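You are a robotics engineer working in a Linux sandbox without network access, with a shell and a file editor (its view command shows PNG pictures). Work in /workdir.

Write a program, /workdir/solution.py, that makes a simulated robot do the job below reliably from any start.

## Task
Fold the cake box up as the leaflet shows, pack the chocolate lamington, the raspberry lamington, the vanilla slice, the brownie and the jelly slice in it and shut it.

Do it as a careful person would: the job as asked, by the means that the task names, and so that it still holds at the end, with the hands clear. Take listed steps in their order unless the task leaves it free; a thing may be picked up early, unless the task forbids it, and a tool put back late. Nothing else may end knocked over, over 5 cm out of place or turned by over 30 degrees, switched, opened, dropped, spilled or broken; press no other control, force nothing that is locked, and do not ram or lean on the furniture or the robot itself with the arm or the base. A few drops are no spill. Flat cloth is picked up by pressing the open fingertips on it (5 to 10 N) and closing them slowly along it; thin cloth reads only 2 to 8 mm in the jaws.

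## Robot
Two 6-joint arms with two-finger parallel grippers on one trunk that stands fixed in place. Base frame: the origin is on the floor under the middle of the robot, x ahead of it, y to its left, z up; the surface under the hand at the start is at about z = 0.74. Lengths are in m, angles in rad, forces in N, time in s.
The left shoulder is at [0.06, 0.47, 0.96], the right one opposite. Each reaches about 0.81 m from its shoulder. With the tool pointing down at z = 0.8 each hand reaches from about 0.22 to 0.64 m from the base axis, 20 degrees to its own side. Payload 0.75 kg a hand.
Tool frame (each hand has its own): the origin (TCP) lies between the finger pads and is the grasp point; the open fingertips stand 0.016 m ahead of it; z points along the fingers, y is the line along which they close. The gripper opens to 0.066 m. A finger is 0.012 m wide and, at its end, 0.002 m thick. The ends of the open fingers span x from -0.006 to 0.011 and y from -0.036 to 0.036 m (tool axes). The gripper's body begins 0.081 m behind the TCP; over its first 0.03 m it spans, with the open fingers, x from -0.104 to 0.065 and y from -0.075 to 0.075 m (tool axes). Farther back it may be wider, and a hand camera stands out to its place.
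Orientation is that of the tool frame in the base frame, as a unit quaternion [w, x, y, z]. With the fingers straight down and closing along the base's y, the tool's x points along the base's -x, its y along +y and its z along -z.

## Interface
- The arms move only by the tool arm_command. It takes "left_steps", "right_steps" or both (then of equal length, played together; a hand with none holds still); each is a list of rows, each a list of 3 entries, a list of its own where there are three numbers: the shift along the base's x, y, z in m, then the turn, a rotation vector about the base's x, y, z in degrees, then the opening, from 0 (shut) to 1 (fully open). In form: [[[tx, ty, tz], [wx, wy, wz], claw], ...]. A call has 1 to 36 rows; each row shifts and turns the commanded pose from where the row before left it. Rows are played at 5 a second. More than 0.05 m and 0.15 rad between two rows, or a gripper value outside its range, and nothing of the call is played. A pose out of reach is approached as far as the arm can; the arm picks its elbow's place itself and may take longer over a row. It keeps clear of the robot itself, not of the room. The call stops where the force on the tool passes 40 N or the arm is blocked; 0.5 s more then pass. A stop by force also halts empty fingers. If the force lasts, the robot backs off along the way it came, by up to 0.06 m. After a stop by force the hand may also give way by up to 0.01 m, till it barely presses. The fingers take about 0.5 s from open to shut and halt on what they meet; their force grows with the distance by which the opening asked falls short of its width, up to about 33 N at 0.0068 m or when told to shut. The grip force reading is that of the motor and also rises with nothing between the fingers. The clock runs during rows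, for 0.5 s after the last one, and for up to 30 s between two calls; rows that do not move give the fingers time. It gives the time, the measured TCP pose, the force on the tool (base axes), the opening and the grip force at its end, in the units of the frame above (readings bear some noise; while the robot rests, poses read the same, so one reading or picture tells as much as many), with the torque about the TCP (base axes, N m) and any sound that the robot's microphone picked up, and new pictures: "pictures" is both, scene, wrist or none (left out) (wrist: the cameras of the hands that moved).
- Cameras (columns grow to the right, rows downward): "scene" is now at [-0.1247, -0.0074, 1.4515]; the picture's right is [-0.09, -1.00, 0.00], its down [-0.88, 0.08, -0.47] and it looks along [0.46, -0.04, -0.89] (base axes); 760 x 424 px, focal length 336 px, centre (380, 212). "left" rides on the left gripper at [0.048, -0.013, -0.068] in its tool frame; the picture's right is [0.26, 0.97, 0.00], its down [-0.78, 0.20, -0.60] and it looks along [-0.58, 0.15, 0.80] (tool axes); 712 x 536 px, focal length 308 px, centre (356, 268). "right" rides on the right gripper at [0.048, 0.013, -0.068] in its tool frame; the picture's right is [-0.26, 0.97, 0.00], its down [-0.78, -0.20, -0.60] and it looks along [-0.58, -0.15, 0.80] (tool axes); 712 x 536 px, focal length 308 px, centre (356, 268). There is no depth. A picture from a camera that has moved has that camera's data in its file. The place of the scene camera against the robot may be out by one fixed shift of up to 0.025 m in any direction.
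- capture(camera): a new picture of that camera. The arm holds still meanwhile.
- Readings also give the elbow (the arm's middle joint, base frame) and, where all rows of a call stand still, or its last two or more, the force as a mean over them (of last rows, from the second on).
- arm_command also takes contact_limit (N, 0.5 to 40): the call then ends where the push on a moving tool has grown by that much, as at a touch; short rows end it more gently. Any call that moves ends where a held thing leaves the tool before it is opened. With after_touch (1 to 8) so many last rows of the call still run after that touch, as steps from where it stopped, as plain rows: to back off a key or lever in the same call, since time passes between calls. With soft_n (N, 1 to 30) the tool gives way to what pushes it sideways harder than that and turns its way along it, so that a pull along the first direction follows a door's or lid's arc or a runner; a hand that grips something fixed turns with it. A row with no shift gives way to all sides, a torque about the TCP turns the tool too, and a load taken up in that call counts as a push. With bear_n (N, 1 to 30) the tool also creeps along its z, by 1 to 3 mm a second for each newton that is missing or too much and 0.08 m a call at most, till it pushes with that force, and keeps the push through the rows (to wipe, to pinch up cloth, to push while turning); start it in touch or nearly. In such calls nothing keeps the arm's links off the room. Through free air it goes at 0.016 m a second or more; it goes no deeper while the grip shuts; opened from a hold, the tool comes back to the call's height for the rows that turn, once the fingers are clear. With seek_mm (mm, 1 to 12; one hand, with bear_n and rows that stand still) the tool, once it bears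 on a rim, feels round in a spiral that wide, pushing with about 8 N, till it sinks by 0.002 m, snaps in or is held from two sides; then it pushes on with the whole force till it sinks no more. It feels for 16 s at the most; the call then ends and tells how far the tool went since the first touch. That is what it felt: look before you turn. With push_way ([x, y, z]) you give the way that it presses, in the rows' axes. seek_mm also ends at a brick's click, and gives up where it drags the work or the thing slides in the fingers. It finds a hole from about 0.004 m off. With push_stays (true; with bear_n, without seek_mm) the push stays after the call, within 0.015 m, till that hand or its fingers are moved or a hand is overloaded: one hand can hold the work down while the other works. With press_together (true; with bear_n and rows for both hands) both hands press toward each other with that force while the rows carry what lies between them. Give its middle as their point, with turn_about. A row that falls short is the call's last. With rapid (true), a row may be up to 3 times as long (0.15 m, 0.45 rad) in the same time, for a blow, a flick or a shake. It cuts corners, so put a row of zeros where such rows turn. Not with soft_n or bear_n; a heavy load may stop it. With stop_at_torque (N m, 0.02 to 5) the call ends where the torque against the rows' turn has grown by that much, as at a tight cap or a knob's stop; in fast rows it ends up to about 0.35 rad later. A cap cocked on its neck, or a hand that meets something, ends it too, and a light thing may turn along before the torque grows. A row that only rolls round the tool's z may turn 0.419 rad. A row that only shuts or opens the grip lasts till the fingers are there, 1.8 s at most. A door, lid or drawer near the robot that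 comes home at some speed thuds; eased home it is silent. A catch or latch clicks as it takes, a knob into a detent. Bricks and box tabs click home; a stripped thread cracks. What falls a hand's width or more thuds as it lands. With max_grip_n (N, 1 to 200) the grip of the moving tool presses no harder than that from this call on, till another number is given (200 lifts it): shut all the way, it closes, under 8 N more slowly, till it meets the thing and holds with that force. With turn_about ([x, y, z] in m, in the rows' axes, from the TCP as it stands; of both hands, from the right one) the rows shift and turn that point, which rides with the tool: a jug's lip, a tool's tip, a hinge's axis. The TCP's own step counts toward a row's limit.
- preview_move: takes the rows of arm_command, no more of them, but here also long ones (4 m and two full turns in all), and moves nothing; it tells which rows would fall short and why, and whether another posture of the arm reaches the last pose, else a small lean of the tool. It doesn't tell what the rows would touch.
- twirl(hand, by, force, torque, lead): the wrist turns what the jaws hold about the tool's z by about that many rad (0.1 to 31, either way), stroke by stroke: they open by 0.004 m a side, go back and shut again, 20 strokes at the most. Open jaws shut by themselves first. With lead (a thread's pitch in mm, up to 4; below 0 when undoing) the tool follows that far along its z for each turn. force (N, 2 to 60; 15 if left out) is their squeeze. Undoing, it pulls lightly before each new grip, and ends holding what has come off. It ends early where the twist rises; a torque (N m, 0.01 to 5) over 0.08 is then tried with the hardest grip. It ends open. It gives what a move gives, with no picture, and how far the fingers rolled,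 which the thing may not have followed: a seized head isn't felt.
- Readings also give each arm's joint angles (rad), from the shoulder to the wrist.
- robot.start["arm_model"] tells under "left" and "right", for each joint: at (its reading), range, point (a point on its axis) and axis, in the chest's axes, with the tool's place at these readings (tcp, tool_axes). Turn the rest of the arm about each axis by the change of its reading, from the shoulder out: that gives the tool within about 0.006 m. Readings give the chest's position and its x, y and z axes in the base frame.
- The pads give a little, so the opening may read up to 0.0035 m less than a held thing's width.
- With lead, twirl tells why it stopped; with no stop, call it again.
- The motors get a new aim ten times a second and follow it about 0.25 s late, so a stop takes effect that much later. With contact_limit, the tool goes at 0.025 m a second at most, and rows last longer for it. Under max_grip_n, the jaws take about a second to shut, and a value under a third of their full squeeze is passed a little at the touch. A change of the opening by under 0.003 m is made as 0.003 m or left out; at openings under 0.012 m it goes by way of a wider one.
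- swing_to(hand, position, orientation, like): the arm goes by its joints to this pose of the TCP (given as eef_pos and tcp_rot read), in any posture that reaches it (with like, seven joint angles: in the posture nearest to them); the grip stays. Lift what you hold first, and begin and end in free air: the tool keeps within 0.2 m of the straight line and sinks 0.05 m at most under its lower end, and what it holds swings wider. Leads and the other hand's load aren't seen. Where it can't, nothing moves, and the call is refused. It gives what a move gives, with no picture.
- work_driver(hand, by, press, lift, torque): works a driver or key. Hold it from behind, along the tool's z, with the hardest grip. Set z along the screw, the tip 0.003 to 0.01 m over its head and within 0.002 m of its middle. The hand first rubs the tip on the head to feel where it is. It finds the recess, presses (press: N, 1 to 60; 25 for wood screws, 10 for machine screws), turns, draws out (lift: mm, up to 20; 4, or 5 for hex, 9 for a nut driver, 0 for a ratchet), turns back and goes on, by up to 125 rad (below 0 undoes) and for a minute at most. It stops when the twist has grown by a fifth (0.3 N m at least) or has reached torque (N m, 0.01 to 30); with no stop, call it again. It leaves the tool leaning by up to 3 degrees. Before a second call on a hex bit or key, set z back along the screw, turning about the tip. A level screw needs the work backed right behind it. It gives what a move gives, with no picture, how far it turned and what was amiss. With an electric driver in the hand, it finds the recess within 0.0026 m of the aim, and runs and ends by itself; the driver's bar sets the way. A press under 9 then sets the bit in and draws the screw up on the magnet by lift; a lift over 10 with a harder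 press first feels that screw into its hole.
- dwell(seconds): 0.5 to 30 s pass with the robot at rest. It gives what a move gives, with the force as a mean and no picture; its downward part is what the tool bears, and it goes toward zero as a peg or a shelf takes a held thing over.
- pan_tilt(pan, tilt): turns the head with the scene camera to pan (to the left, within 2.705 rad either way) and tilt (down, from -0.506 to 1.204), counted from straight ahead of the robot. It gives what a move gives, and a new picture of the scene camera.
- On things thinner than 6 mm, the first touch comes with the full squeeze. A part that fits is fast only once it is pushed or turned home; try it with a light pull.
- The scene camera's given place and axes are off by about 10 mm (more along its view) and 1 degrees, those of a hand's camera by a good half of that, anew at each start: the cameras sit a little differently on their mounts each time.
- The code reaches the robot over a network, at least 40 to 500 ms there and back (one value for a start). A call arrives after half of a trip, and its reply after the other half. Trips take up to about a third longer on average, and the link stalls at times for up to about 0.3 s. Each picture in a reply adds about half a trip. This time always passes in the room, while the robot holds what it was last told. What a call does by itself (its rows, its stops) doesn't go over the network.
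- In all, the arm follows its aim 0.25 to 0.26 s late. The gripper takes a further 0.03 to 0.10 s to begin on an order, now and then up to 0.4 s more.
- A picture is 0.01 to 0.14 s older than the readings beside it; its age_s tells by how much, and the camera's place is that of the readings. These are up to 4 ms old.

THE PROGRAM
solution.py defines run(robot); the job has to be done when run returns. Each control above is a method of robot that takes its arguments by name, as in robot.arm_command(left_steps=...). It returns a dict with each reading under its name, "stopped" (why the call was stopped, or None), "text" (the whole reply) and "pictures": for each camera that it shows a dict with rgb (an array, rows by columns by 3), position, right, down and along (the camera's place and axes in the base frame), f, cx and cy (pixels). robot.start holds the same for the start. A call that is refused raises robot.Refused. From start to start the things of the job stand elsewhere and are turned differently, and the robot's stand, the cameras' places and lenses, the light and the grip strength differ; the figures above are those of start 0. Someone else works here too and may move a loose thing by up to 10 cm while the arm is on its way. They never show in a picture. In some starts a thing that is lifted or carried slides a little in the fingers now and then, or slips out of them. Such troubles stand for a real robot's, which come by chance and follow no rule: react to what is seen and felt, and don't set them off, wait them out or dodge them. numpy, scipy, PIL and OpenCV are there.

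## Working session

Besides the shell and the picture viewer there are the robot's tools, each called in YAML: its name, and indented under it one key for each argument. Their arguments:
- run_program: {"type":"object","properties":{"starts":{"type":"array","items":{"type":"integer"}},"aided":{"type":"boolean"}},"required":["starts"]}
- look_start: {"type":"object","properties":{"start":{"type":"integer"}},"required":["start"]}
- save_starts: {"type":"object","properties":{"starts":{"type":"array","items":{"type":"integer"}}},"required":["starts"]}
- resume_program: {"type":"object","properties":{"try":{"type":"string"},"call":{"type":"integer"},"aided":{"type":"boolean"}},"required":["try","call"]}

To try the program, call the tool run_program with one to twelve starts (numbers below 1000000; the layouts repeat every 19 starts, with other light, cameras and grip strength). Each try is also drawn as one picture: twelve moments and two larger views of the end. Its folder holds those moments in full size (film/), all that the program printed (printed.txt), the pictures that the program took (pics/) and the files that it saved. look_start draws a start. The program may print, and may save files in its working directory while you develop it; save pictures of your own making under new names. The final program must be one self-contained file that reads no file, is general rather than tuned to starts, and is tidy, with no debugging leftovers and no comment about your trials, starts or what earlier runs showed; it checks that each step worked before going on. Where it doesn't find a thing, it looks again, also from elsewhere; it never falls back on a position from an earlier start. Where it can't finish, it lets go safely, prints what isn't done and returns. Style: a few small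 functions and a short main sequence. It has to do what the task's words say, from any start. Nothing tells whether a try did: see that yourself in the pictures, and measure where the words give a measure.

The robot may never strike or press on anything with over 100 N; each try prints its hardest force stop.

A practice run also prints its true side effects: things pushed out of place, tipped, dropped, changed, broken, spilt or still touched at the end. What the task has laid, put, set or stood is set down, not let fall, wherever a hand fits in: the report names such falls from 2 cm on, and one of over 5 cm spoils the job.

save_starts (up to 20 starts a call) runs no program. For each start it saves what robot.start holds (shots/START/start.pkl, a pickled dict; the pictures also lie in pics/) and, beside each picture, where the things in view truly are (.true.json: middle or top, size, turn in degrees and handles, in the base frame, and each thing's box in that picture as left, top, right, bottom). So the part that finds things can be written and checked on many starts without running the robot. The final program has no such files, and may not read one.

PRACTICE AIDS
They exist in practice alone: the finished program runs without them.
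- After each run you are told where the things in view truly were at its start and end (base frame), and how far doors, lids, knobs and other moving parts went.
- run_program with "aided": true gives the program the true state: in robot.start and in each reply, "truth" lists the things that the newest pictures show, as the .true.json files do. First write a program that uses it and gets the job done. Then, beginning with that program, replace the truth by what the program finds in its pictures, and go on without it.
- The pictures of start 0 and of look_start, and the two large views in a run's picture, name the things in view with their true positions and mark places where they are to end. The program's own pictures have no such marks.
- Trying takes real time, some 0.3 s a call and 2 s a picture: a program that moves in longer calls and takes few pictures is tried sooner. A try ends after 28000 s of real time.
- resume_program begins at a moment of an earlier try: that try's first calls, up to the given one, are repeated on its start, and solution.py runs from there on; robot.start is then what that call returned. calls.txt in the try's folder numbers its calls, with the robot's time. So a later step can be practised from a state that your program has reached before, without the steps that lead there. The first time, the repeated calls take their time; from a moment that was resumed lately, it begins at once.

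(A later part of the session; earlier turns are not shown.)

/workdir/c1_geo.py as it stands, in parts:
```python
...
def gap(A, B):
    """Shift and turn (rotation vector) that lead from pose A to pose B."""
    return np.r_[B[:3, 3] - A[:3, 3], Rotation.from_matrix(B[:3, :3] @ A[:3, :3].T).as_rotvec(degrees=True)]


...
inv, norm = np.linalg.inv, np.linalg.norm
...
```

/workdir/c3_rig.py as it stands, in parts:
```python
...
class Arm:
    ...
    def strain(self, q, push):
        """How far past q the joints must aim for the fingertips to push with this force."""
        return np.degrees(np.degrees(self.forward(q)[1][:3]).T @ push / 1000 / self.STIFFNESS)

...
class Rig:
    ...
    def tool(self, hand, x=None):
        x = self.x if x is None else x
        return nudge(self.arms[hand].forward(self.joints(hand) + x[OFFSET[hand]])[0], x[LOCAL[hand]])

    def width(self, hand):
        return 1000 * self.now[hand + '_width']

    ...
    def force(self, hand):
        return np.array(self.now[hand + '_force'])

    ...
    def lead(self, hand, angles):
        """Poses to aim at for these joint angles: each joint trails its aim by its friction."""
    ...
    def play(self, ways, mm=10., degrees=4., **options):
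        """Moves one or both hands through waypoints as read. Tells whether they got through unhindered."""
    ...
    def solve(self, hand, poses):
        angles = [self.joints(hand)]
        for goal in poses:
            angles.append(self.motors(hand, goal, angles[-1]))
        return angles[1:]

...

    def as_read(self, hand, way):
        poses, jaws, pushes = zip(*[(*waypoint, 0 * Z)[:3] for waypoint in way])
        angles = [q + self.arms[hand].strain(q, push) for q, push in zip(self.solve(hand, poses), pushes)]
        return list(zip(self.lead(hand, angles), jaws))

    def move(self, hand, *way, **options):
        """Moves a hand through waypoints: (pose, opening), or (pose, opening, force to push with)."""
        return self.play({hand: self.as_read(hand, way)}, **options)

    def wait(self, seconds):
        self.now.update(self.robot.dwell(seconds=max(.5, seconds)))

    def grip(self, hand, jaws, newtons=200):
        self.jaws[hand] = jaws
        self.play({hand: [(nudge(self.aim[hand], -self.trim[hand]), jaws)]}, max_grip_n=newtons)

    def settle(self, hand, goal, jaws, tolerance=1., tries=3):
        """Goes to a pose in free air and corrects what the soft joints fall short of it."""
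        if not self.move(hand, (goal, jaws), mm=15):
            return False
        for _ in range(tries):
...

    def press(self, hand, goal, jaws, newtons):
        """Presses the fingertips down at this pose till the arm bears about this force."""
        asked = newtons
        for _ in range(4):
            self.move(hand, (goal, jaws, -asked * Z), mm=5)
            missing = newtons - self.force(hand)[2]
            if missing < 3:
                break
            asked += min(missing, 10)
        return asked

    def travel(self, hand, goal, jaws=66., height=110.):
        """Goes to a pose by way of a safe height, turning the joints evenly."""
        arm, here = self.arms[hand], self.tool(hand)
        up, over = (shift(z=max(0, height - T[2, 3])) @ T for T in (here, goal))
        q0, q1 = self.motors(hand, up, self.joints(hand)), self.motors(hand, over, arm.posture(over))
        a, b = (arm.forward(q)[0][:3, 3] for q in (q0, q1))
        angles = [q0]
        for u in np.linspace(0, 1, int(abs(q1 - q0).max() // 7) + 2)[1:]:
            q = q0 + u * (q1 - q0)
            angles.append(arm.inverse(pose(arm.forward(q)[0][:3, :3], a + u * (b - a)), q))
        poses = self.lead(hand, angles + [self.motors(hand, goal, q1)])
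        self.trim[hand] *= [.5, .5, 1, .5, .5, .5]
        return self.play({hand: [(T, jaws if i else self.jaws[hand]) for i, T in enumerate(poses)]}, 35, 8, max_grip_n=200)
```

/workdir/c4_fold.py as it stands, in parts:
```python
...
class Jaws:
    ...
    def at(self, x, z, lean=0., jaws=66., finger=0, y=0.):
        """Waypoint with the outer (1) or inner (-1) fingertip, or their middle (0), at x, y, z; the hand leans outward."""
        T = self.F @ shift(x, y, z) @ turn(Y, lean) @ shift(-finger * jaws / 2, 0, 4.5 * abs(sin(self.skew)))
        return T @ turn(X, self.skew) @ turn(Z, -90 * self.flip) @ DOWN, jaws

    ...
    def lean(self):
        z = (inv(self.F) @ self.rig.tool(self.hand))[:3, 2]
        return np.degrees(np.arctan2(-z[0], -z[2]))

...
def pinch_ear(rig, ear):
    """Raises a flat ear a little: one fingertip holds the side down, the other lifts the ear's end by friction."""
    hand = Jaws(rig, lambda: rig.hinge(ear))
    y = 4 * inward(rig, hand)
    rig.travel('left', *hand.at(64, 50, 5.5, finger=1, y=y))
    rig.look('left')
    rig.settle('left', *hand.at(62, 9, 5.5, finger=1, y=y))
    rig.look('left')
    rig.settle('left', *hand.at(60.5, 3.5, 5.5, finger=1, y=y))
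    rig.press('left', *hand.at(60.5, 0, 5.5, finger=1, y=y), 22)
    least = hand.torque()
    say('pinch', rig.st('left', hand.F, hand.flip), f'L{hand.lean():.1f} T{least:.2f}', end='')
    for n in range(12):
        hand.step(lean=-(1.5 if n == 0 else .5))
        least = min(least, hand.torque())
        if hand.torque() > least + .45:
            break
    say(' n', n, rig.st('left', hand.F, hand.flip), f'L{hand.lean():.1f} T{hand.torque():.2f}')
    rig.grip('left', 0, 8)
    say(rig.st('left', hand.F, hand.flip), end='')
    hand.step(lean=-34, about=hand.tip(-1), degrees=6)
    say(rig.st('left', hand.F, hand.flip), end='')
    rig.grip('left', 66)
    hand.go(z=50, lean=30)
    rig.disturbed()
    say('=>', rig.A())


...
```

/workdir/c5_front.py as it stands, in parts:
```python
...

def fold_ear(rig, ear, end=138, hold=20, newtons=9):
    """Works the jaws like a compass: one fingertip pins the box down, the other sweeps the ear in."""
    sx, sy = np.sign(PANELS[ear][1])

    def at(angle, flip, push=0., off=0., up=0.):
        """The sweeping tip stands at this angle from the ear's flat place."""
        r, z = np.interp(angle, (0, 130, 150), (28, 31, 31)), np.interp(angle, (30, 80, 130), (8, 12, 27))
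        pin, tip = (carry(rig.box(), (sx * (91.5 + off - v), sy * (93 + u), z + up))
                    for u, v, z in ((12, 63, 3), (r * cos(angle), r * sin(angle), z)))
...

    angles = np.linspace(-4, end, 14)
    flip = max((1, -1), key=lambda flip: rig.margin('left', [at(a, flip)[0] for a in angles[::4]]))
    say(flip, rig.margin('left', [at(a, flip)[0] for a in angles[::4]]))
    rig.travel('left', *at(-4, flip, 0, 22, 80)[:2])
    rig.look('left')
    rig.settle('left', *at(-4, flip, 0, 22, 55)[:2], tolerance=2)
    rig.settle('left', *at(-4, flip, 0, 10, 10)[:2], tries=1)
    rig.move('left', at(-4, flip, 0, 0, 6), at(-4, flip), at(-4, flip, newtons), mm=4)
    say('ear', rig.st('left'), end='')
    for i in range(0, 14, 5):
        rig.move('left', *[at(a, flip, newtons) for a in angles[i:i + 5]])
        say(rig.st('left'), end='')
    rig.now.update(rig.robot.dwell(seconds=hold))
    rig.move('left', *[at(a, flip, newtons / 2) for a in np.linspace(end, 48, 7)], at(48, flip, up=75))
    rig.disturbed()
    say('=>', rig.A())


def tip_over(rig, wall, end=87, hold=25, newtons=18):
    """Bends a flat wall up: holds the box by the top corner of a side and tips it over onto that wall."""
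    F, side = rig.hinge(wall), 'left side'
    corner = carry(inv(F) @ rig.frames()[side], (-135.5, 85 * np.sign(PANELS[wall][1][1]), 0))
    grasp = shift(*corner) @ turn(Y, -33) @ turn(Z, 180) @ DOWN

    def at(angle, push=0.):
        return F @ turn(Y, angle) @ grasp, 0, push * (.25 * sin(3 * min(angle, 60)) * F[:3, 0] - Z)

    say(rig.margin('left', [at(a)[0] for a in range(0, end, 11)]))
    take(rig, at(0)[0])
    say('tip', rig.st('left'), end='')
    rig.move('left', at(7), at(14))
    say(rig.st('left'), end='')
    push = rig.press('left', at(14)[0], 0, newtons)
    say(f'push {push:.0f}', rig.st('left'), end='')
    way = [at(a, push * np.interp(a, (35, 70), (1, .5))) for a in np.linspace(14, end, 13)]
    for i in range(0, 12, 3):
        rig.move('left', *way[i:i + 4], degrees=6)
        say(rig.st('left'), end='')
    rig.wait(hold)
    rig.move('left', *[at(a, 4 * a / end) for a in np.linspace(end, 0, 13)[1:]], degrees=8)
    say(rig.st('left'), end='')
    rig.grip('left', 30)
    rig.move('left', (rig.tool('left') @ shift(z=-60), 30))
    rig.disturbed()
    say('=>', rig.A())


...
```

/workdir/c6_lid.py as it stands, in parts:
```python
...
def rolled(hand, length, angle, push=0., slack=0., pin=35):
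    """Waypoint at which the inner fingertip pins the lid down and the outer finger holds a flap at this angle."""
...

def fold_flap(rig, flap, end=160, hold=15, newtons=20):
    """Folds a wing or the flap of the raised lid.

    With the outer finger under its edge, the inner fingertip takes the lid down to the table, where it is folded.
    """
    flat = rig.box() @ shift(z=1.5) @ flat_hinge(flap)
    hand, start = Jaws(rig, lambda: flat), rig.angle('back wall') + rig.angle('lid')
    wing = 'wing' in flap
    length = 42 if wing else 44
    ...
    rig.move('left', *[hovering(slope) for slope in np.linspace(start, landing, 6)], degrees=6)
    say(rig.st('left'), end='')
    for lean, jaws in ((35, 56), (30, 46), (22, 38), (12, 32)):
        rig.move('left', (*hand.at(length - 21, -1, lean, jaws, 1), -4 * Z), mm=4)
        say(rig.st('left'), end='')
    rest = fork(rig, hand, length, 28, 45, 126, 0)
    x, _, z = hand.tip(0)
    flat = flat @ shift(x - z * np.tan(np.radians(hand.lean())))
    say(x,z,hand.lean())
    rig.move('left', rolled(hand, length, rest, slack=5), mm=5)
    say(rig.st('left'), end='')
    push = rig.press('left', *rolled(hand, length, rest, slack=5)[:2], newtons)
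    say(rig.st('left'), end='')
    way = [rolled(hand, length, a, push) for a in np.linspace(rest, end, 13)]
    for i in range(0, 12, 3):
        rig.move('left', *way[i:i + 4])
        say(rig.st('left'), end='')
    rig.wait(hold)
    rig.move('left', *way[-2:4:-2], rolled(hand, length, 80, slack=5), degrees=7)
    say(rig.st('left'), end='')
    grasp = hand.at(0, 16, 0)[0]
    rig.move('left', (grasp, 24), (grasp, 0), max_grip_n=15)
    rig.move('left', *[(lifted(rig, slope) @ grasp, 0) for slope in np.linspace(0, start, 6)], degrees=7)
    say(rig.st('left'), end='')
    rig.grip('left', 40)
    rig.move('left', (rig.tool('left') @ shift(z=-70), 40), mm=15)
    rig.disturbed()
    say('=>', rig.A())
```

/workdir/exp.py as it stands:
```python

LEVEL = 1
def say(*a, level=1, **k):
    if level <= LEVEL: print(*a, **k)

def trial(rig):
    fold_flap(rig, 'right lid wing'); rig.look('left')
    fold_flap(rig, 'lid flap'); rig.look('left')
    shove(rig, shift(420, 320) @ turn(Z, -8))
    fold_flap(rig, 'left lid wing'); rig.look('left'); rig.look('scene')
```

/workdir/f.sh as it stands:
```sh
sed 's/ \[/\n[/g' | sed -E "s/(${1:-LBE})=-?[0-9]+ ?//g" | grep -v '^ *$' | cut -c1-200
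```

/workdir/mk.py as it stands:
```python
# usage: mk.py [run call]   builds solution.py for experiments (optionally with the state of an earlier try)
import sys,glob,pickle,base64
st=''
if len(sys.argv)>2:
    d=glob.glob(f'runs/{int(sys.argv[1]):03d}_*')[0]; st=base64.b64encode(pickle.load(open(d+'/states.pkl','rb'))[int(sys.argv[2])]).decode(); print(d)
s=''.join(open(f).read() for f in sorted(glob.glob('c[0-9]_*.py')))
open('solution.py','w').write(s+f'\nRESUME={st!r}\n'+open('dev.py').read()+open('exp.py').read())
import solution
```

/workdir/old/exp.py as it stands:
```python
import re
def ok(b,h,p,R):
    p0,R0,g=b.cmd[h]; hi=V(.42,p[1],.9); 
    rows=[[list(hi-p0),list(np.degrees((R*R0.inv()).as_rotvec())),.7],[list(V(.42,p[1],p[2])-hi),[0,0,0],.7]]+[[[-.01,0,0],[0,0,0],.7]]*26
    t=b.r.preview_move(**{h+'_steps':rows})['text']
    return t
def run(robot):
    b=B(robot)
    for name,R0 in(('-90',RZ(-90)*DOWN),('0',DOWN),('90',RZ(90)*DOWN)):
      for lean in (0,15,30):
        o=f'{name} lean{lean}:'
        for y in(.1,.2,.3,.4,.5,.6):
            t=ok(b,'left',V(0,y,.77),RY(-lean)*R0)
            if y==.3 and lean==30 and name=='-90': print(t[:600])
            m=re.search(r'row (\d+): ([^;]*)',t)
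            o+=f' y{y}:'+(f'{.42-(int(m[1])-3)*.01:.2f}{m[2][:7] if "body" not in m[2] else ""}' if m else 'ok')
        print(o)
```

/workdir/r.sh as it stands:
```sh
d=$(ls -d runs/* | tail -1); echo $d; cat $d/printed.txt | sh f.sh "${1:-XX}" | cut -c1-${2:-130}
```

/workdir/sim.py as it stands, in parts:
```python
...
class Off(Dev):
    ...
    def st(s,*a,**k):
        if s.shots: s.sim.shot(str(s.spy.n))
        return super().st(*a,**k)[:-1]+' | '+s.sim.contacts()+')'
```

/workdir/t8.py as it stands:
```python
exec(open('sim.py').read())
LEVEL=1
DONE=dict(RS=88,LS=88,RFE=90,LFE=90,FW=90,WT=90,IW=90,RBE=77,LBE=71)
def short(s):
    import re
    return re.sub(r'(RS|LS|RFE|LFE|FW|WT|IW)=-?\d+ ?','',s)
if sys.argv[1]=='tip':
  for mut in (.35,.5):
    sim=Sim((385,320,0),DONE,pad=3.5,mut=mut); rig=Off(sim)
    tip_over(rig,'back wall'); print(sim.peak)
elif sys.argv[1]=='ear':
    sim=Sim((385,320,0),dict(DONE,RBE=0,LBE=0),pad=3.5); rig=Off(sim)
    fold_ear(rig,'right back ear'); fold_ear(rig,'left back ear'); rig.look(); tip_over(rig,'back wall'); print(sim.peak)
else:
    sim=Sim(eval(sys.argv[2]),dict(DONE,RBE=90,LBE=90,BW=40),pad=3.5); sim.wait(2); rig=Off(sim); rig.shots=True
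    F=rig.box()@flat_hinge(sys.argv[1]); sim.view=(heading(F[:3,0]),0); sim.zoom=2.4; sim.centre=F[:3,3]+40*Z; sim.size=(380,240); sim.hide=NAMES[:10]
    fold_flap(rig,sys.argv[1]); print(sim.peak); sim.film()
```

resume_program:
  try: "047_start10"
  call: 292
  aided: true

```text
start 10: the program ran to its end; ended at 1006 s after 97 calls; force stops 14, the hardest at 55 N; side effects: none; picture: runs/049_start10/film.png
truly, at the start (base frame, m): cake box middle [0.409, 0.338, 0.741], turned 4.0 degrees; chocolate lamington middle [0.464, -0.157, 0.764], turned 58.0 degrees; cake box inside top [0.409, 0.34, 0.743], turned 4.0 degrees; raspberry lamington middle [0.505, -0.091, 0.764], turned 58.0 degrees; vanilla slice middle [0.392, -0.112, 0.763], turned 58.0 degrees; brownie middle [0.432, -0.047, 0.762], turned 58.0 degrees; jelly slice middle [0.327, -0.046, 0.763], turned 58.0 degrees; cake box front wall middle [0.418, 0.215, 0.741], turned to -0.0 degrees (shut 90.0, open 0.0); cake box wall top middle [0.42, 0.185, 0.741], turned to -0.0 degrees (shut 90.0, open 0.0); cake box left front ear middle [0.3, 0.207, 0.741], turned to -0.0 degrees (shut 90.0, open 0.0); cake box inner wall middle [0.423, 0.156, 0.741], turned to -0.0 degrees (shut 90.0, open 0.0); cake box left side middle [0.291, 0.329, 0.741], turned to 0.0 degrees (shut 90.0, open 0.0); cake box right front ear middle [0.536, 0.225, 0.741], turned to -0.0 degrees (shut 90.0, open 0.0); cake box right side middle [0.526, 0.347, 0.741], turned to 0.0 degrees (shut 90.0, open 0.0); cake board middle [0.412, -0.08, 0.745], turned 58.0 degrees; cake box back wall middle [0.399, 0.461, 0.741], turned to -0.0 degrees (shut 90.0, open 0.0)
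truly, at the end (base frame, m): cake box middle [0.417, 0.32, 0.741], turned -7.0 degrees; chocolate lamington middle [0.464, -0.157, 0.764], turned 58.0 degrees; cake box inside top [0.417, 0.322, 0.743], turned -7.0 degrees; raspberry lamington middle [0.505, -0.091, 0.764], turned 58.0 degrees; vanilla slice middle [0.392, -0.112, 0.763], turned 58.0 degrees; brownie middle [0.432, -0.047, 0.762], turned 58.0 degrees; jelly slice middle [0.327, -0.046, 0.763], turned 58.0 degrees; cake box left lid wing middle [0.349, 0.556, 0.816], turned to 68.8 degrees (shut 90.0, open 0.0); cake box lid flap middle [0.453, 0.633, 0.853], turned to 68.8 degrees (shut 90.0, open 0.0); cake box lid middle [0.443, 0.549, 0.796], turned to -1.0 degrees (shut 90.0, open 0.0); cake box right lid wing middle [0.529, 0.535, 0.817], turned to 90.7 degrees (shut 90.0, open 0.0); cake box left back ear middle [0.366, 0.422, 0.768], turned to 85.1 degrees (shut 90.0, open 0.0); cake box back wall middle [0.431, 0.441, 0.752], turned to 22.9 degrees (shut 90.0, open 0.0); cake box right back ear middle [0.491, 0.409, 0.769], turned to 82.8 degrees (shut 90.0, open 0.0); cake box left side middle [0.326, 0.331, 0.768], turned to 90.4 degrees (shut 90.0, open 0.0); cake box right side middle [0.509, 0.31, 0.768], turned to 89.0 degrees (shut 90.0, open 0.0)
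truly, parts that move: cake box front wall turns from 90 (shut) to 0 (open) degrees: -0 at the start, -0 to 89.6 on the way, 89.6 at the end; cake box wall top turns from 90 (shut) to 0 (open) degrees: -0 at the start, -0 to 78.4 on the way, 78.4 at the end; cake box left front ear turns from 90 (shut) to 0 (open) degrees: -0 at the start, -0 to -0 on the way, -0 at the end; cake box inner wall turns from 90 (shut) to 0 (open) degrees: -0 at the start, -0 to 100.6 on the way, 100.6 at the end; cake box left side turns from 90 (shut) to 0 (open) degrees: 0 at the start, 0 to 91.4 on the way, 90.4 at the end; cake box right front ear turns from 90 (shut) to 0 (open) degrees: -0 at the start, -0 to -0 on the way, -0 at the end; cake box right side turns from 90 (shut) to 0 (open) degrees: 0 at the start, 0 to 89.1 on the way, 89 at the end; cake box back wall turns from 90 (shut) to 0 (open) degrees: -0 at the start, -0 to 30.4 on the way, 22.9 at the end
-89,254,14 w45 g0 F-3,-4,18 b3,6,35 y0 RS=89 LS=91 RFE=90 LFE=90 RBE=83 LBE=86 FW=90 WT=78 IW=101 BW=19 LID=-2 FL=69 RW=91 LW=3) [371](-90,253,10 w39 g1 F-3,-5,18 b5,6,36 y0 RS=89 LS=91 RFE=90 LFE=90 RBE=83 LBE=86 FW=90 WT=78 IW=101 BW=19 LID=-2 FL=69 RW=91 LW=18) [372](-92,253,6 w33 g2 F-3,-6,16 b4,6,32 y0 RS=89 LS=91 RFE=90 LFE=90 RBE=83 LBE=86 FW=90 WT=78 IW=101 BW=19 LID=-2 FL=69 RW=91 LW=36) [373](-8,0,11 w2 g33 F5,3,3 b-1,8,32 y-1 RS=89 LS=91 RFE=90 LFE=90 RBE=83 LBE=86 FW=90 WT=78 IW=101 BW=19 FL=69 RW=91 LW=125) [375](7,1,13 w2 g33 F-2,-2,-3 b-10,7,29 y-1 RS=89 LS=91 RFE=90 LFE=90 RBE=83 LBE=86 FW=90 WT=78 IW=101 BW=19 LID=-4 FL=69 RW=91 LW=65)6.0803581886536335 13.80415154929068 22.55838333181633
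 [376](-83,257,9 w61 g0 F-5,-3,9 b-10,7,29 y-1 RS=89 LS=91 RFE=90 LFE=90 RBE=83 LBE=85 FW=90 WT=78 IW=101 BW=18 FL=69 RW=91 LW=65) [377](-82,260,8 w60 g0 F-4,-6,37 b-10,7,29 y-1 RS=89 LS=91 RFE=90 LFE=90 RBE=83 LBE=85 FW=90 WT=78 IW=101 BW=18 FL=69 RW=91 LW=65)  [378] stopped in row 4 (left hand): the force on the tool passed its limit at 41 N (the readings are from after the stop); the
 [378](-76,259,11 w48 g0 F0,2,7 b-10,7,29 y-1 RS=89 LS=91 RFE=90 LFE=90 RBE=83 LBE=85 FW=90 WT=78 IW=101 BW=18 FL=69 RW=91 LW=86)  [379] stopped in row 4 (left hand): the force on the tool passed its limit at 43 N (the readings are from after the stop); the
 [379](-73,258,11 w42 g0 F2,1,7 b-10,7,29 y-1 RS=89 LS=91 RFE=90 LFE=90 RBE=83 LBE=85 FW=90 WT=78 IW=101 BW=18 FL=69 RW=91 LW=96)  [380] stopped in row 5 (left hand): the force on the tool passed its limit at 45 N (the readings are from after the stop); the
 [380](-70,258,13 w33 g0 F1,1,8 b-10,2,29 y-4 RS=89 LS=91 RFE=90 LFE=90 RBE=83 LBE=85 FW=90 WT=78 IW=101 BW=18 FL=69 RW=91 LW=92)  [381] stopped in row 4 (left hand): the force on the tool passed its limit at 46 N (the readings are from after the stop); the
 [381](-67,259,12 w24 g0 F2,1,8 b-10,1,28 y-6 RS=89 LS=91 RFE=90 LFE=90 RBE=83 LBE=85 FW=90 WT=78 IW=101 BW=17 FL=69 RW=91 LW=100)  [383] stopped in row 4 (left hand): the force on the tool passed its limit at 49 N (the readings are from after the stop); the
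 [383](-68,259,11 w21 g0 F-0,-1,4 b-10,0,28 y-6 RS=89 LS=91 RFE=90 LFE=90 RBE=83 LBE=85 FW=90 WT=78 IW=101 BW=17 FL=69 RW=91 LW=96) [385](-85,235,87 w2 g18 F4,1,-3 b2,3,2 y1 RS=89 LS=90 RFE=90 LFE=90 RBE=83 LBE=86 FW=90 WT=78 IW=101 BW=27 FL=69 RW=91 LW=87)=> RS=89 LS=90 RFE=90 LFE=90 RBE=83 LBE=85 FW=90 WT=78 IW=101 BW=23 FL=69 RW=91 LW=69
real 240 calls 389
```

```bash
cd /workdir; sh r.sh 'RS|LS|RFE|LFE|FW|WT|IW|RBE|LBE'
```

```text
runs/049_start10
01:17:08
8.429579292873399 -1 -20
curl 
[299](92,240,58 w66 g0 F10,3,-3 b-1,2,-1 y1 BW=26)
[300](87,252,26 w66 g0 F-5,-1,3 b-1,4,14 y1 BW=24 LID=-2)
[301](86,256,20 w56 g0 F-3,-2,7 b-1,5,19 y1 BW=23 LID=-2)
[302](87,257,15 w45 g0 F5,1,4 b-8,6,38 y1 BW=21 LID=-2 RW=5)
[303](87,257,11 w39 g1 F6,2,4 b-9,6,36 y1 BW=21 LID=-3 RW=21 LW=2)
[304](88,258,7 w32 g1 F4,2,3 b-9,6,33 y1 BW=21 LID=-2 RW=39)
[305](-9,-2,17 w2 g33 F1,-0,3 b-10,3,34 y1 BW=20 LID=-3 RW=124 LW=2)
[307](6,-2,16 w2 g34 F-6,-2,1 b5,0,28 y2 BW=20 LID=-5 RW=66)4.9192473121235025 16.75296736926213 21.78352686281794
[308](79,256,12 w62 g0 F6,3,-3 b6,-1,26 y2 BW=19 LID=-3 RW=66)
[309](76,257,9 w60 g0 F3,-5,24 b5,2,31 y2 BW=19 RW=67)
[310](67,256,12 w46 g0 F9,-0,14 b5,2,31 y2 BW=19 RW=95)
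[311](59,256,14 w34 g0 F10,-0,14 b5,2,31 y2 BW=19 RW=122)
[312](56,257,12 w27 g0 F6,-0,26 b5,2,31 y2 BW=19 RW=138)
[313](50,257,9 w16 g0 F3,-3,10 b4,2,31 y2 BW=19 RW=164)
[315](77,255,15 w54 g0 F-3,-2,2 b5,0,28 y2 BW=19 LID=-2 RW=99)
[317](85,234,88 w2 g18 F5,1,-3 b2,-3,-1 y2 BW=30 RW=91)=> BW=26 RW=91
20.522755182340113 1 20
curl 
[325](-0,315,90 w66 g0 F-0,1,2 b2,-1,-1 y1 BW=26 RW=91)
[326](-1,329,27 w66 g0 F-5,-3,1 b1,1,17 y1 BW=22 LID=-2 RW=91)
[327](-1,335,19 w56 g0 F-6,-4,15 b1,2,19 y1 BW=21 LID=-2 RW=91)
[328](-1,337,15 w45 g0 F3,0,8 b1,1,22 y1 BW=20 LID=-2 FL=3 RW=91)
[329](-1,338,11 w38 g0 F3,0,8 b1,0,27 y1 BW=20 FL=18 RW=91)
[330](-1,339,6 w32 g1 F3,1,7 b2,0,31 y1 BW=20 FL=35 RW=91)
[331](-10,1,13 w2 g32 F1,0,2 b-4,-0,30 y-0 BW=20 FL=126 RW=91)
[333](9,1,14 w2 g33 F-3,5,2 b-6,12,28 y-0 BW=21 LID=-2 FL=66 RW=91)8.137740263560204 14.577970020543646 22.300737076740564
[334](-2,333,10 w62 g0 F4,2,2 b-5,12,32 y-0 BW=20 FL=66 RW=91) 
[335] stopped in row 6 (left hand): the force on the tool passed its limit at 43 N (the readings are from after the stop); the
[336] stopped in row 8 (left hand): the force on the tool passed its limit at 47 N (the readings are from after the stop); the
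[337] stopped in row 8 (left hand): the force on the tool passed its limit at 44 N (the readings are from after the stop); the
[338] stopped in row 9 (left hand): the force on the tool passed its limit at 48 N (the readings are from after the stop); the
[338](-4,333,6 w62 g0 F2,-0,6 b-4,13,33 y-0 BW=20 FL=66 RW=91) 
[339] stopped in row 5 (left hand): the force on the tool passed its limit at 52 N (the readings are from after the stop); the
[339](-4,331,6 w60 g0 F1,1,7 b-4,13,33 y-0 BW=20 FL=66 RW=91) 
[340] stopped in row 6 (left hand): the force on the tool passed its limit at 54 N (the readings are from after the stop); the
[340](-4,326,7 w46 g0 F1,0,6 b-4,14,33 y-0 BW=20 FL=80 RW=91) 
[341] stopped in row 6 (left hand): the force on the tool passed its limit at 55 N (the readings are from after the stop); the
[341](-4,323,8 w35 g0 F-2,-1,5 b-5,9,32 y-0 BW=20 FL=89 RW=91) 
[342] stopped in row 6 (left hand): the force on the tool passed its limit at 50 N (the readings are from after the stop); the
[342](-4,321,8 w25 g0 F-0,-0,6 b-4,1,32 y-0 BW=20 FL=92 RW=91) 
[344] stopped in row 7 (left hand): the force on the tool passed its limit at 44 N (the readings are from after the stop); the
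[344](-3,319,7 w18 g0 F0,-0,7 b-4,-11,32 y-1 BW=20 FL=85 RW=91)
[346](2,305,115 w2 g18 F5,0,-3 b1,2,0 y-0 BW=28 FL=87 RW=91)=> BW=27 FL=69 RW=91
shove 
[357](119,-25,34 w2 g33 F-7,2,5 b26,-6,-1 y-11 BW=26 FL=69 RW=91)[-4.1 -0.4 -0.  -0.   0.   0.7] BW=26 FL=69 RW=91
17.368676461998376 1 20
curl 
[367](-93,238,60 w66 g0 F-2,-1,3 b-2,3,-1 y0 BW=26 FL=69 RW=91)
[368](-86,250,23 w66 g0 F-1,-1,3 b-2,3,11 y0 BW=21 LID=-2 FL=69 RW=91)
[369](-88,252,19 w55 g0 F-6,-7,19 b-2,4,15 y0 BW=21 LID=-2 FL=69 RW=91)
[370](-89,254,14 w45 g0 F-3,-4,18 b3,6,35 y0 BW=19 LID=-2 FL=69 RW=91 LW=3)
[371](-90,253,10 w39 g1 F-3,-5,18 b5,6,36 y0 BW=19 LID=-2 FL=69 RW=91 LW=18)
[372](-92,253,6 w33 g2 F-3,-6,16 b4,6,32 y0 BW=19 LID=-2 FL=69 RW=91 LW=36)
[373](-8,0,11 w2 g33 F5,3,3 b-1,8,32 y-1 BW=19 FL=69 RW=91 LW=125)
[375](7,1,13 w2 g33 F-2,-2,-3 b-10,7,29 y-1 BW=19 LID=-4 FL=69 RW=91 LW=65)6.0803581886536335 13.80415154929068 22.55838333181633
[376](-83,257,9 w61 g0 F-5,-3,9 b-10,7,29 y-1 BW=18 FL=69 RW=91 LW=65)
[377](-82,260,8 w60 g0 F-4,-6,37 b-10,7,29 y-1 BW=18 FL=69 RW=91 LW=65) 
[378] stopped in row 4 (left hand): the force on the tool passed its limit at 41 N (the readings are from after the stop); the
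[378](-76,259,11 w48 g0 F0,2,7 b-10,7,29 y-1 BW=18 FL=69 RW=91 LW=86) 
[379] stopped in row 4 (left hand): the force on the tool passed its limit at 43 N (the readings are from after the stop); the
[379](-73,258,11 w42 g0 F2,1,7 b-10,7,29 y-1 BW=18 FL=69 RW=91 LW=96) 
[380] stopped in row 5 (left hand): the force on the tool passed its limit at 45 N (the readings are from after the stop); the
[380](-70,258,13 w33 g0 F1,1,8 b-10,2,29 y-4 BW=18 FL=69 RW=91 LW=92) 
[381] stopped in row 4 (left hand): the force on the tool passed its limit at 46 N (the readings are from after the stop); the
[381](-67,259,12 w24 g0 F2,1,8 b-10,1,28 y-6 BW=17 FL=69 RW=91 LW=100) 
[383] stopped in row 4 (left hand): the force on the tool passed its limit at 49 N (the readings are from after the stop); the
[383](-68,259,11 w21 g0 F-0,-1,4 b-10,0,28 y-6 BW=17 FL=69 RW=91 LW=96)
[385](-85,235,87 w2 g18 F4,1,-3 b2,3,2 y1 BW=27 FL=69 RW=91 LW=87)=> BW=23 FL=69 RW=91 LW=69
real 240 calls 389
```

```bash
cd /workdir && grep -h -o 'pinch *\[[^)]*)' runs/03[4-9]*/printed.txt runs/04*/printed.txt | cut -c1-100; grep -h -o 'push [0-9]* *\[[^)]*)' runs/04*/printed.txt | cut -c1-70; grep -h '^ear' runs/04[2-7]*/printed.txt | sed -E 's/ (RS|LS|FW|WT|IW)=-?[0-9]+//g' | cut -c1-400; cat runs/038*/printed.txt | sh f.sh 'XX' | cut -c1-120 | head -60
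```

```text
pinch  [20](60,-4,-2 w64 g0 F-10,-15,24 b0,5,0 y0 )
pinch  [84](64,6,1 w66 g0 F-0,-0,3 b1,2,0 y-1 RS=82 RFE=-2)
pinch  [81](58,3,-2 w64 g0 F-3,-1,30 b-0,4,0 y-0 RS=82 RFE=-2)
push 18  [282](-93,89,46 w2 g32 F5,1,26 b-2,-1,15 y1 RS=89 LS=89 RFE=9
ear  [136](60,-117,7 w66 g0 F3,2,21 b-6,3,0 y-1 RFE=2 LFE=-5 LBE=-10) [137](50,-116,7 w45 g0 F4,0,9 b-5,3,0 y-1 RFE=47 LFE=-5 LBE=-10) [138](40,-106,10 w41 g0 F-9,8,24 b-5,3,0 y-1 RFE=100 LFE=-5 LBE=-10) [139](43,-98,15 w64 g0 F1,-1,10 b-5,0,0 y-1 RFE=129 LFE=-5 LBE=-10)=> RFE=77 LFE=-5 LBE=-10
ear  [150](-61,-121,6 w65 g0 F-2,2,23 b-1,2,0 y1 RFE=77 LBE=-10) [151](-53,-119,6 w44 g0 F-6,5,23 b-2,1,0 y-0 RFE=77 LFE=42 LBE=-10) [152](-42,-108,10 w41 g0 F2,3,11 b-2,1,0 y-0 RFE=77 LFE=96 LBE=-10) [153](-45,-98,15 w65 g0 F6,-2,7 b-2,-0,0 y-0 RFE=77 LFE=127 LBE=-10)=> RFE=77 LFE=76 LBE=-10
ear  [257](61,120,6 w65 g0 F2,-3,19 b-3,2,-1 y1 RFE=90 LFE=90 LBE=-10) [258](52,117,7 w45 g0 F5,-3,7 b-2,2,-1 y1 RFE=90 LFE=90 RBE=46 LBE=-10) [259](40,108,10 w40 g0 F-9,-3,23 b-2,2,-1 y1 RFE=90 LFE=90 RBE=96 LBE=-10) [260](42,98,15 w64 g0 F0,2,11 b-2,3,-1 y1 RFE=90 LFE=90 RBE=130 LBE=-10)=> RFE=90 LFE=90 RBE=77 LBE=-10
ear  [269](-62,120,7 w64 g0 F-4,-0,23 b-2,-1,-1 y-1 RFE=90 LFE=90 RBE=77 LBE=-2) [270](-53,118,7 w44 g0 F-9,-1,25 b-3,0,-1 y-1 RFE=90 LFE=90 RBE=77 LBE=39) [271](-43,106,11 w41 g0 F2,-2,9 b-3,0,-1 y-1 RFE=90 LFE=90 RBE=77 LBE=96) [272](-47,99,15 w65 g0 F-3,0,3 b-4,0,-1 y-1 RFE=90 LFE=90 RBE=77 LBE=128)=> RFE=90 LFE=90 RBE=77 LBE=71
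ear  [257](61,114,7 w65 g0 F4,-2,18 b-3,3,-1 y1 RFE=90 LFE=90 RBE=5 LBE=-10) [258](52,111,8 w45 g0 F7,0,6 b-4,4,-1 y0 RFE=90 LFE=90 RBE=47 LBE=-10) [259](43,99,12 w38 g0 F-9,1,26 b-4,4,-1 y0 RFE=90 LFE=90 RBE=108 LBE=-10) [260](46,90,16 w59 g0 F-6,-1,11 b-3,4,-1 y0 RFE=90 LFE=90 RBE=141 LBE=-10)=> RFE=90 LFE=90 RBE=84 LBE=-10
ear  [268](-60,114,7 w65 g0 F-2,-1,21 b2,-3,-1 y-2 RFE=90 LFE=90 RBE=84 LBE=-2) [269](-52,113,7 w46 g0 F-9,-2,22 b1,-2,-1 y-2 RFE=90 LFE=90 RBE=84 LBE=27) [270](-41,101,11 w38 g0 F4,-2,7 b9,-1,-1 y2 RFE=90 LFE=90 RBE=84 LBE=93) [271](-45,92,15 w60 g0 F6,-0,6 b9,0,0 y2 RFE=90 LFE=90 RBE=84 LBE=143)=> RFE=90 LFE=90 RBE=84 LBE=85
[69](0,1,2 w66 g0 F2,-2,23 b-1,2,-1 y0 RS=82 RFE=-2)
[70](70,5,3 w66 g0 F-15,2,28 b65,6,-1 y1 RS=82 RFE=-2)
drag
[ 3.7  0.7 -0.  -0.   0.   0.5]
pinch 
[81](58,3,-2 w64 g0 F-3,-1,30 b-0,4,0 y-0 RS=82 RFE=-2) L5.2 T-0.74 n 3 
[85](58,3,-2 w65 g0 F-2,1,25 b-0,4,0 y-0 RS=82 RFE=-2) L2.3 T0.27
[86](58,2,-2 w64 g9 F0,2,26 b-1,4,0 y-0 RS=82 RFE=-2)
[87](48,3,34 w62 g5 F-4,-2,25 b-1,4,0 y-0 RS=82 RFE=-2 LFE=37)=> RS=82 RFE=-2 LFE=14
edge 
[95](27,127,4 w66 g0 F-1,1,3 b-1,3,0 y-0 RS=82 RFE=-2 LFE=14)
[96](27,127,3 w46 g23 F-1,1,4 b-1,3,0 y-0 RS=82 RFE=-2 LFE=14)
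[97](11,127,26 w46 g23 F5,-4,3 b0,3,0 y1 RS=82 LS=53 RFE=-2 LFE=14)
[99](21,127,19 w46 g23 F-5,4,-4 b-2,4,2 y1 RS=82 LS=27 RFE=-2 LFE=13)=> RS=82 LS=26 RFE=-2 LFE=13
fold d24 
[109](41,0,-1 w55 g0 F3,-2,2 b-2,3,0 y-0 RS=82 LS=26 RFE=-2 LFE=13)
[110](27,2,9 w19 g33 F3,-5,21 b5,3,-1 y1 RS=81 LS=38 RFE=-2 LFE=13)
[111](10,2,28 w2 g32 F1,-0,-4 b-5,1,1 y1 RS=81 LS=75 RFE=-2 LFE=13)
[112](-21,2,19 w3 g33 F9,-3,10 b-1,1,-1 y1 RS=81 LS=140 RFE=-2 LFE=-4 LBE=-5)
[114](6,-1,27 w2 g33 F-4,3,-4 b-4,3,0 y1 RS=81 LS=84 RFE=-2 LFE=-5 LBE=-10)=> RS=81 LS=84 RFE=-2 LFE=-5 LBE=-10
[122](0,-0,3 w66 g0 F-0,0,24 b-2,3,-1 y1 RS=81 LS=84 RFE=-2 LFE=-5 LBE=-10)
[123](-27,-19,4 w66 g1 F6,4,13 b-22,-17,-1 y-2 RS=81 LS=84 RFE=-2 LFE=-5 LBE=-10)
drag
[-3.7 -5.8 -0.  -0.   0.  11.5]
hold 
[134](-53,-185,2 w0 g26 F5,11,16 b-1,-2,0 y-0 RS=81 LS=84 RFE=-2 LFE=-5 LBE=-10)
ear 
[140](95,-133,31 w2 g32 F-4,2,6 b-1,-3,0 y-0 RS=88 LS=84 RFE=-3 LFE=-5 LBE=-10)Traceback (most recent call last):
  File "<frozen runpy>", line 203, in _run_module_as_main
  File "<frozen runpy>", line 88, in _run_code
  File "solution.py", line 1010, in run
    try: trial(rig)
         ~~~~~^^^^^
  File "solution.py", line 1036, in trial
    fold_ear(rig,ear); rig.grip('left',66); rig.look('left')
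    ~~~~~~~~^^^^^^^^^
  File "solution.py", line 815, in fold_ear
    rig.move('left', *[(T, 0) for T in way], degrees=10)
    ~~~~~~~~^^^^^^^^^^^^^^^^^^^^^^^^^^^^^^^^^^^^^^^^^^^^
  File "solution.py", line 543, in move
    return self.play({hand: self.as_read(hand, way)}, **options)
           ~~~~~~~~~^^^^^^^^^^^^^^^^^^^^^^^^^^^^^^^^^^^^^^^^^^^^
  File "solution.py", line 959, in play
    try: return super().play(*a, **k)
                ~~~~~~~~~~~~^^^^^^^^^
  File "solution.py", line 506, in play
    self.now.update(self.robot.arm_command(**{h + '_steps': r[i:i + 36] for h, r in rows.items()}, **options))
                    ~~~~~~~~~~~~~~~~~~~~~~^^^^^^^^^^^^^^^^^^^^^^^^^^^^^^^^^^^^^^^^^^^^^^^^^^^^^^^^^^^^^^^^^^^
  File "solution.py", line 933, in call
    r = getattr(s.r, name)(**k); s.n += 1; s.take(r)
           ~~~~~~~~~~~~^^
Refused: row 4 steps farther than a row can; nothing moved
```

View /workdir/runs/049_start10/film.png

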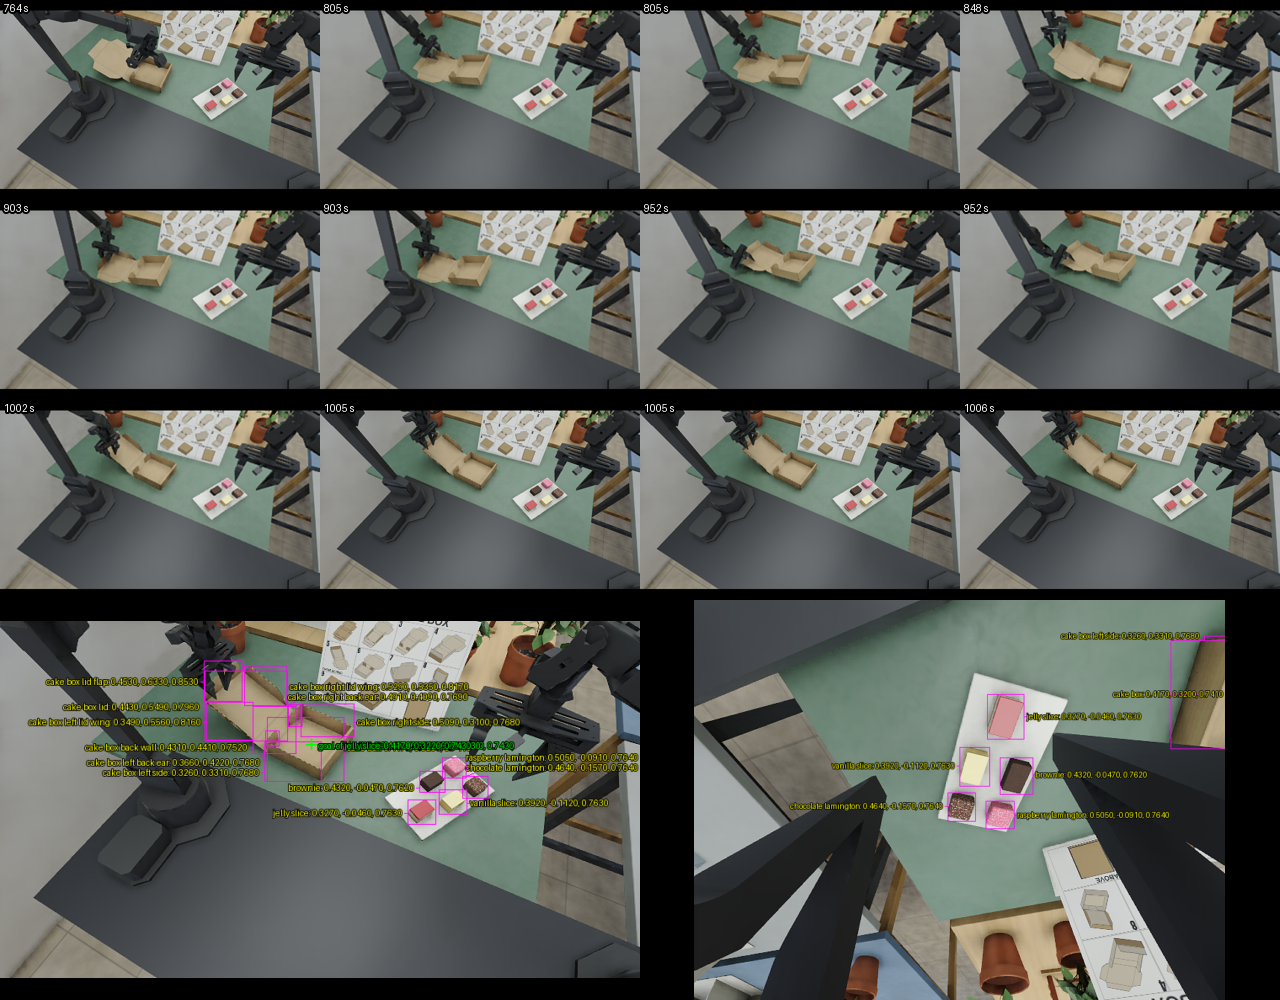

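```bash
cd /workdir && python3 - <<'E'
s=open('c3_rig.py').read()
a=s.index("    def as_read("); b=s.index("    def wait(")
s=s[:a]+'''    def as_read(self, hand, way):
        poses, jaws, pushes = zip(*[(*waypoint, 0 * Z)[:3] for waypoint in way])
        angles = [q + self.arms[hand].strain(q, push) for q, push in zip(self.solve(hand, poses), pushes)]
        return list(zip(self.lead(hand, angles), jaws))

    def move(self, hand, *way, **options):
        """Moves a hand through waypoints: (pose, opening), or (pose, opening, force to push with).

        Where a push proves too hard, it goes on from there with a lighter one.
        """
        for _ in range(3):
            if self.play({hand: self.as_read(hand, way)}, **options):
                return True
            if all(len(waypoint) < 3 for waypoint in way):
                break
            reached = np.argmin([norm(gap(self.tool(hand), T)) + abs(jaws - self.width(hand)) for T, jaws, *_ in way])
            way = [(T, jaws, *[.65 * f for f in push]) for T, jaws, *push in way[reached:]]
        return False

'''+s[b:]
a=s.index("    def press("); b=s.index("    def travel(")
s=s[:a]+'''    def press(self, hand, goal, jaws, newtons):
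        """Presses the fingertips down at this pose till the motors bear about this force. Gives the push that does it."""
        asked = newtons - 22
        for _ in range(6):
            self.move(hand, (goal, jaws, -asked * Z), mm=5)
            missing = newtons - self.force(hand)[2]
            if missing < 2.5:
                break
            asked += min(.8 * missing, 12)
        return asked

'''+s[b:]
open('c3_rig.py','w').write(s)

s=open('c6_lid.py').read()
a=s.index("    way = [rolled(hand, length, a, push)"); b=s.index("    rig.move('left', (grasp, 24)")
s=s[:a]+'''    way = [rolled(hand, length, a, push) for a in np.linspace(rest, end, 13)]
    ironing = [(*hand.at(-24, z, lean, jaws, 1), -push * Z) for z, lean, jaws in ((6, -14, 22), (3, 2, 36))]
    rig.move('left', *way)
    say(push, rig.st('left'), end='')
    rig.move('left', *ironing)
    say(rig.st('left'), end='')
    rig.wait(hold)
    rig.move('left', ironing[0], *way[:4:-2], rolled(hand, length, 85, slack=5), degrees=7)
    say(rig.st('left'), end='')
    grasp = hand.at(-3, 16, -10)[0]
'''+s[b:]
s=s.replace("hold=15, newtons=20","hold=12, newtons=25").replace("    say(x,z,hand.lean())\n","")
open('c6_lid.py','w').write(s)
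s=open('c4_fold.py').read()
s=s.replace("5.5, finger=1, y=y), 22)","5.5, finger=1, y=y), 26)")
open('c4_fold.py','w').write(s)
s=open('c5_front.py').read()
s=s.replace("hold=25, newtons=18","hold=25, newtons=25")
s=s.replace("end=138, hold=20, newtons=9","end=138, hold=20")
s=s.replace("""    rig.move('left', at(-4, flip, 0, 0, 6), at(-4, flip), at(-4, flip, newtons), mm=4)
""","""    rig.move('left', at(-4, flip, 0, 0, 6), at(-4, flip), mm=4)
    newtons = rig.press('left', *at(-4, flip)[:2], 22)
""")
open('c5_front.py','w').write(s)
E
python3 t8.py 'lid flap' '(385,328,4)' | sh f.sh 'RS|LS|RFE|LFE|FW|WT|IW|RBE|LBE' | tail -12;python3 t8.py 'left lid wing' '(420,328,-8)' | sh f.sh 'RS|LS|RFE|LFE|FW|WT|IW|RBE|LBE' | tail -9; sed -n 316,324p runs/049*/calls.txt | cut -c1-100; head -3 runs/049*/calls.txt | cut -c1-100
```

```text
[8](0,336,14 w46 g1 F11,8,-2 b-0,1,34 y-0 BW=27 | Lf+1/table:4 WT/RFE:1)
[9](-1,337,9 w39 g3 F10,7,-3 b0,2,41 y-0 BW=28 FL=13 | Lf+1/table:3 WT/RFE:1 Lf-1/LID:4 Lf+1/FL:4)
[10](-1,338,5 w33 g3 F10,6,-3 b1,3,46 y-0 BW=28 LID=2 FL=29 | Lf+1/table:2 WT/RFE:1 WT/LFE:1 Lf-1/LID:5 Lf+1/FL:5)
[11](-11,0,14 w3 g33 F1,-0,7 b18,7,46 y3 BW=29 FL=122 | WT/RFE:1 WT/LFE:1 Lf+1/FL:34 Lf-1/FL:33)
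[13](6,-1,15 w2 g33 F-7,11,6 b-0,11,44 y-1 BW=29 FL=66 | WT/RFE:1 WT/LFE:1 Lf+1/FL:33 Lf-1/FL:33)
[14](1,325,9 w62 g0 F11,4,-6 b-0,11,44 y-1 BW=28 FL=65 | WT/RFE:1 WT/LFE:1)
[17](1,325,8 w62 g2 F-2,0,24 b-0,12,46 y-1 BW=28 FL=65 | WT/RFE:1 WT/LFE:1 Lf-1/LID:19)17.479896341016143 
[18](1,302,9 w17 g3 F-0,-0,12 b0,12,44 y-0 BW=27 FL=160 | WT/LFE:2 Lf-1/LID:11 Lf+1/FL:8)
[19](2,299,4 w36 g1 F-9,-2,19 b1,12,44 y-0 BW=27 FL=179 | WT/LFE:2 Lf+1/FL:13)
[21](0,319,13 w52 g0 F-0,-0,-6 b1,10,41 y-0 BW=26 FL=106 | WT/RFE:1 WT/LFE:1)
[23](1,282,139 w3 g15 F1,0,-7 b4,-6,-0 y1 BW=35 FL=97 | WT/RFE:1 WT/LFE:1 Lf+1/FL:15 Lf-1/FL:15)=> BW=32 FL=97
{}
[11](-11,-1,13 w3 g33 F12,6,7 b21,18,48 y3 BW=29 RW=2 LW=122 | WT/LFE:1 Lf+1/LW:33 Lf-1/LW:33)
[13](7,0,14 w3 g33 F-6,-7,-8 b-2,8,39 y-0 BW=27 LID=-2 RW=2 LW=67 | WT/LFE:1 Lf+1/LW:34 Lf-1/LW:34)
[14](-80,258,9 w61 g0 F-9,-6,7 b-2,9,42 y-0 BW=27 RW=2 LW=65 | WT/LFE:1)
[17](-80,258,8 w61 g2 F-0,0,24 b-3,11,45 y-0 BW=28 LW=65 | WT/RFE:2 Lf-1/LID:19)18.838055054227343 
[18](-58,258,9 w17 g2 F11,7,13 b-4,11,47 y-0 BW=29 RW=2 LW=159 | WT/RFE:1 WT/LFE:1 Lf-1/LID:9 Lf+1/LW:10)
[19](-51,258,4 w36 g0 F9,6,10 b-3,11,47 y-0 BW=29 RW=2 LW=180 | WT/RFE:1 WT/LFE:1 Lf+1/LID:7 Lf+1/LW:10)
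[21](-75,257,12 w52 g0 F10,7,-6 b-4,9,43 y0 BW=27 RW=2 LW=106 | WT/LFE:2)
[23](-82,224,102 w3 g15 F11,4,-5 b6,-0,-0 y1 BW=34 RW=2 LW=100 | WT/LFE:1 Lf+1/LW:15 Lf-1/LW:15)=> BW=32 RW=2 LW=100
{}
316 833.5 s arm_command
317 836.8 s arm_command
318 838.0 s arm_command
319 839.9 s arm_command
320 840.2 s capture
321 845.2 s arm_command
322 845.7 s capture
323 847.6 s arm_command
324 848.8 s arm_command
1 3.0 s arm_command
2 3.4 s capture
3 6.8 s arm_command
```

```bash
cd /workdir && sed -i "s/    fold_flap(rig, 'right lid wing'); rig.look('left')//" exp.py && python3 mk.py 49 320
```

```text
runs/049_start10
```

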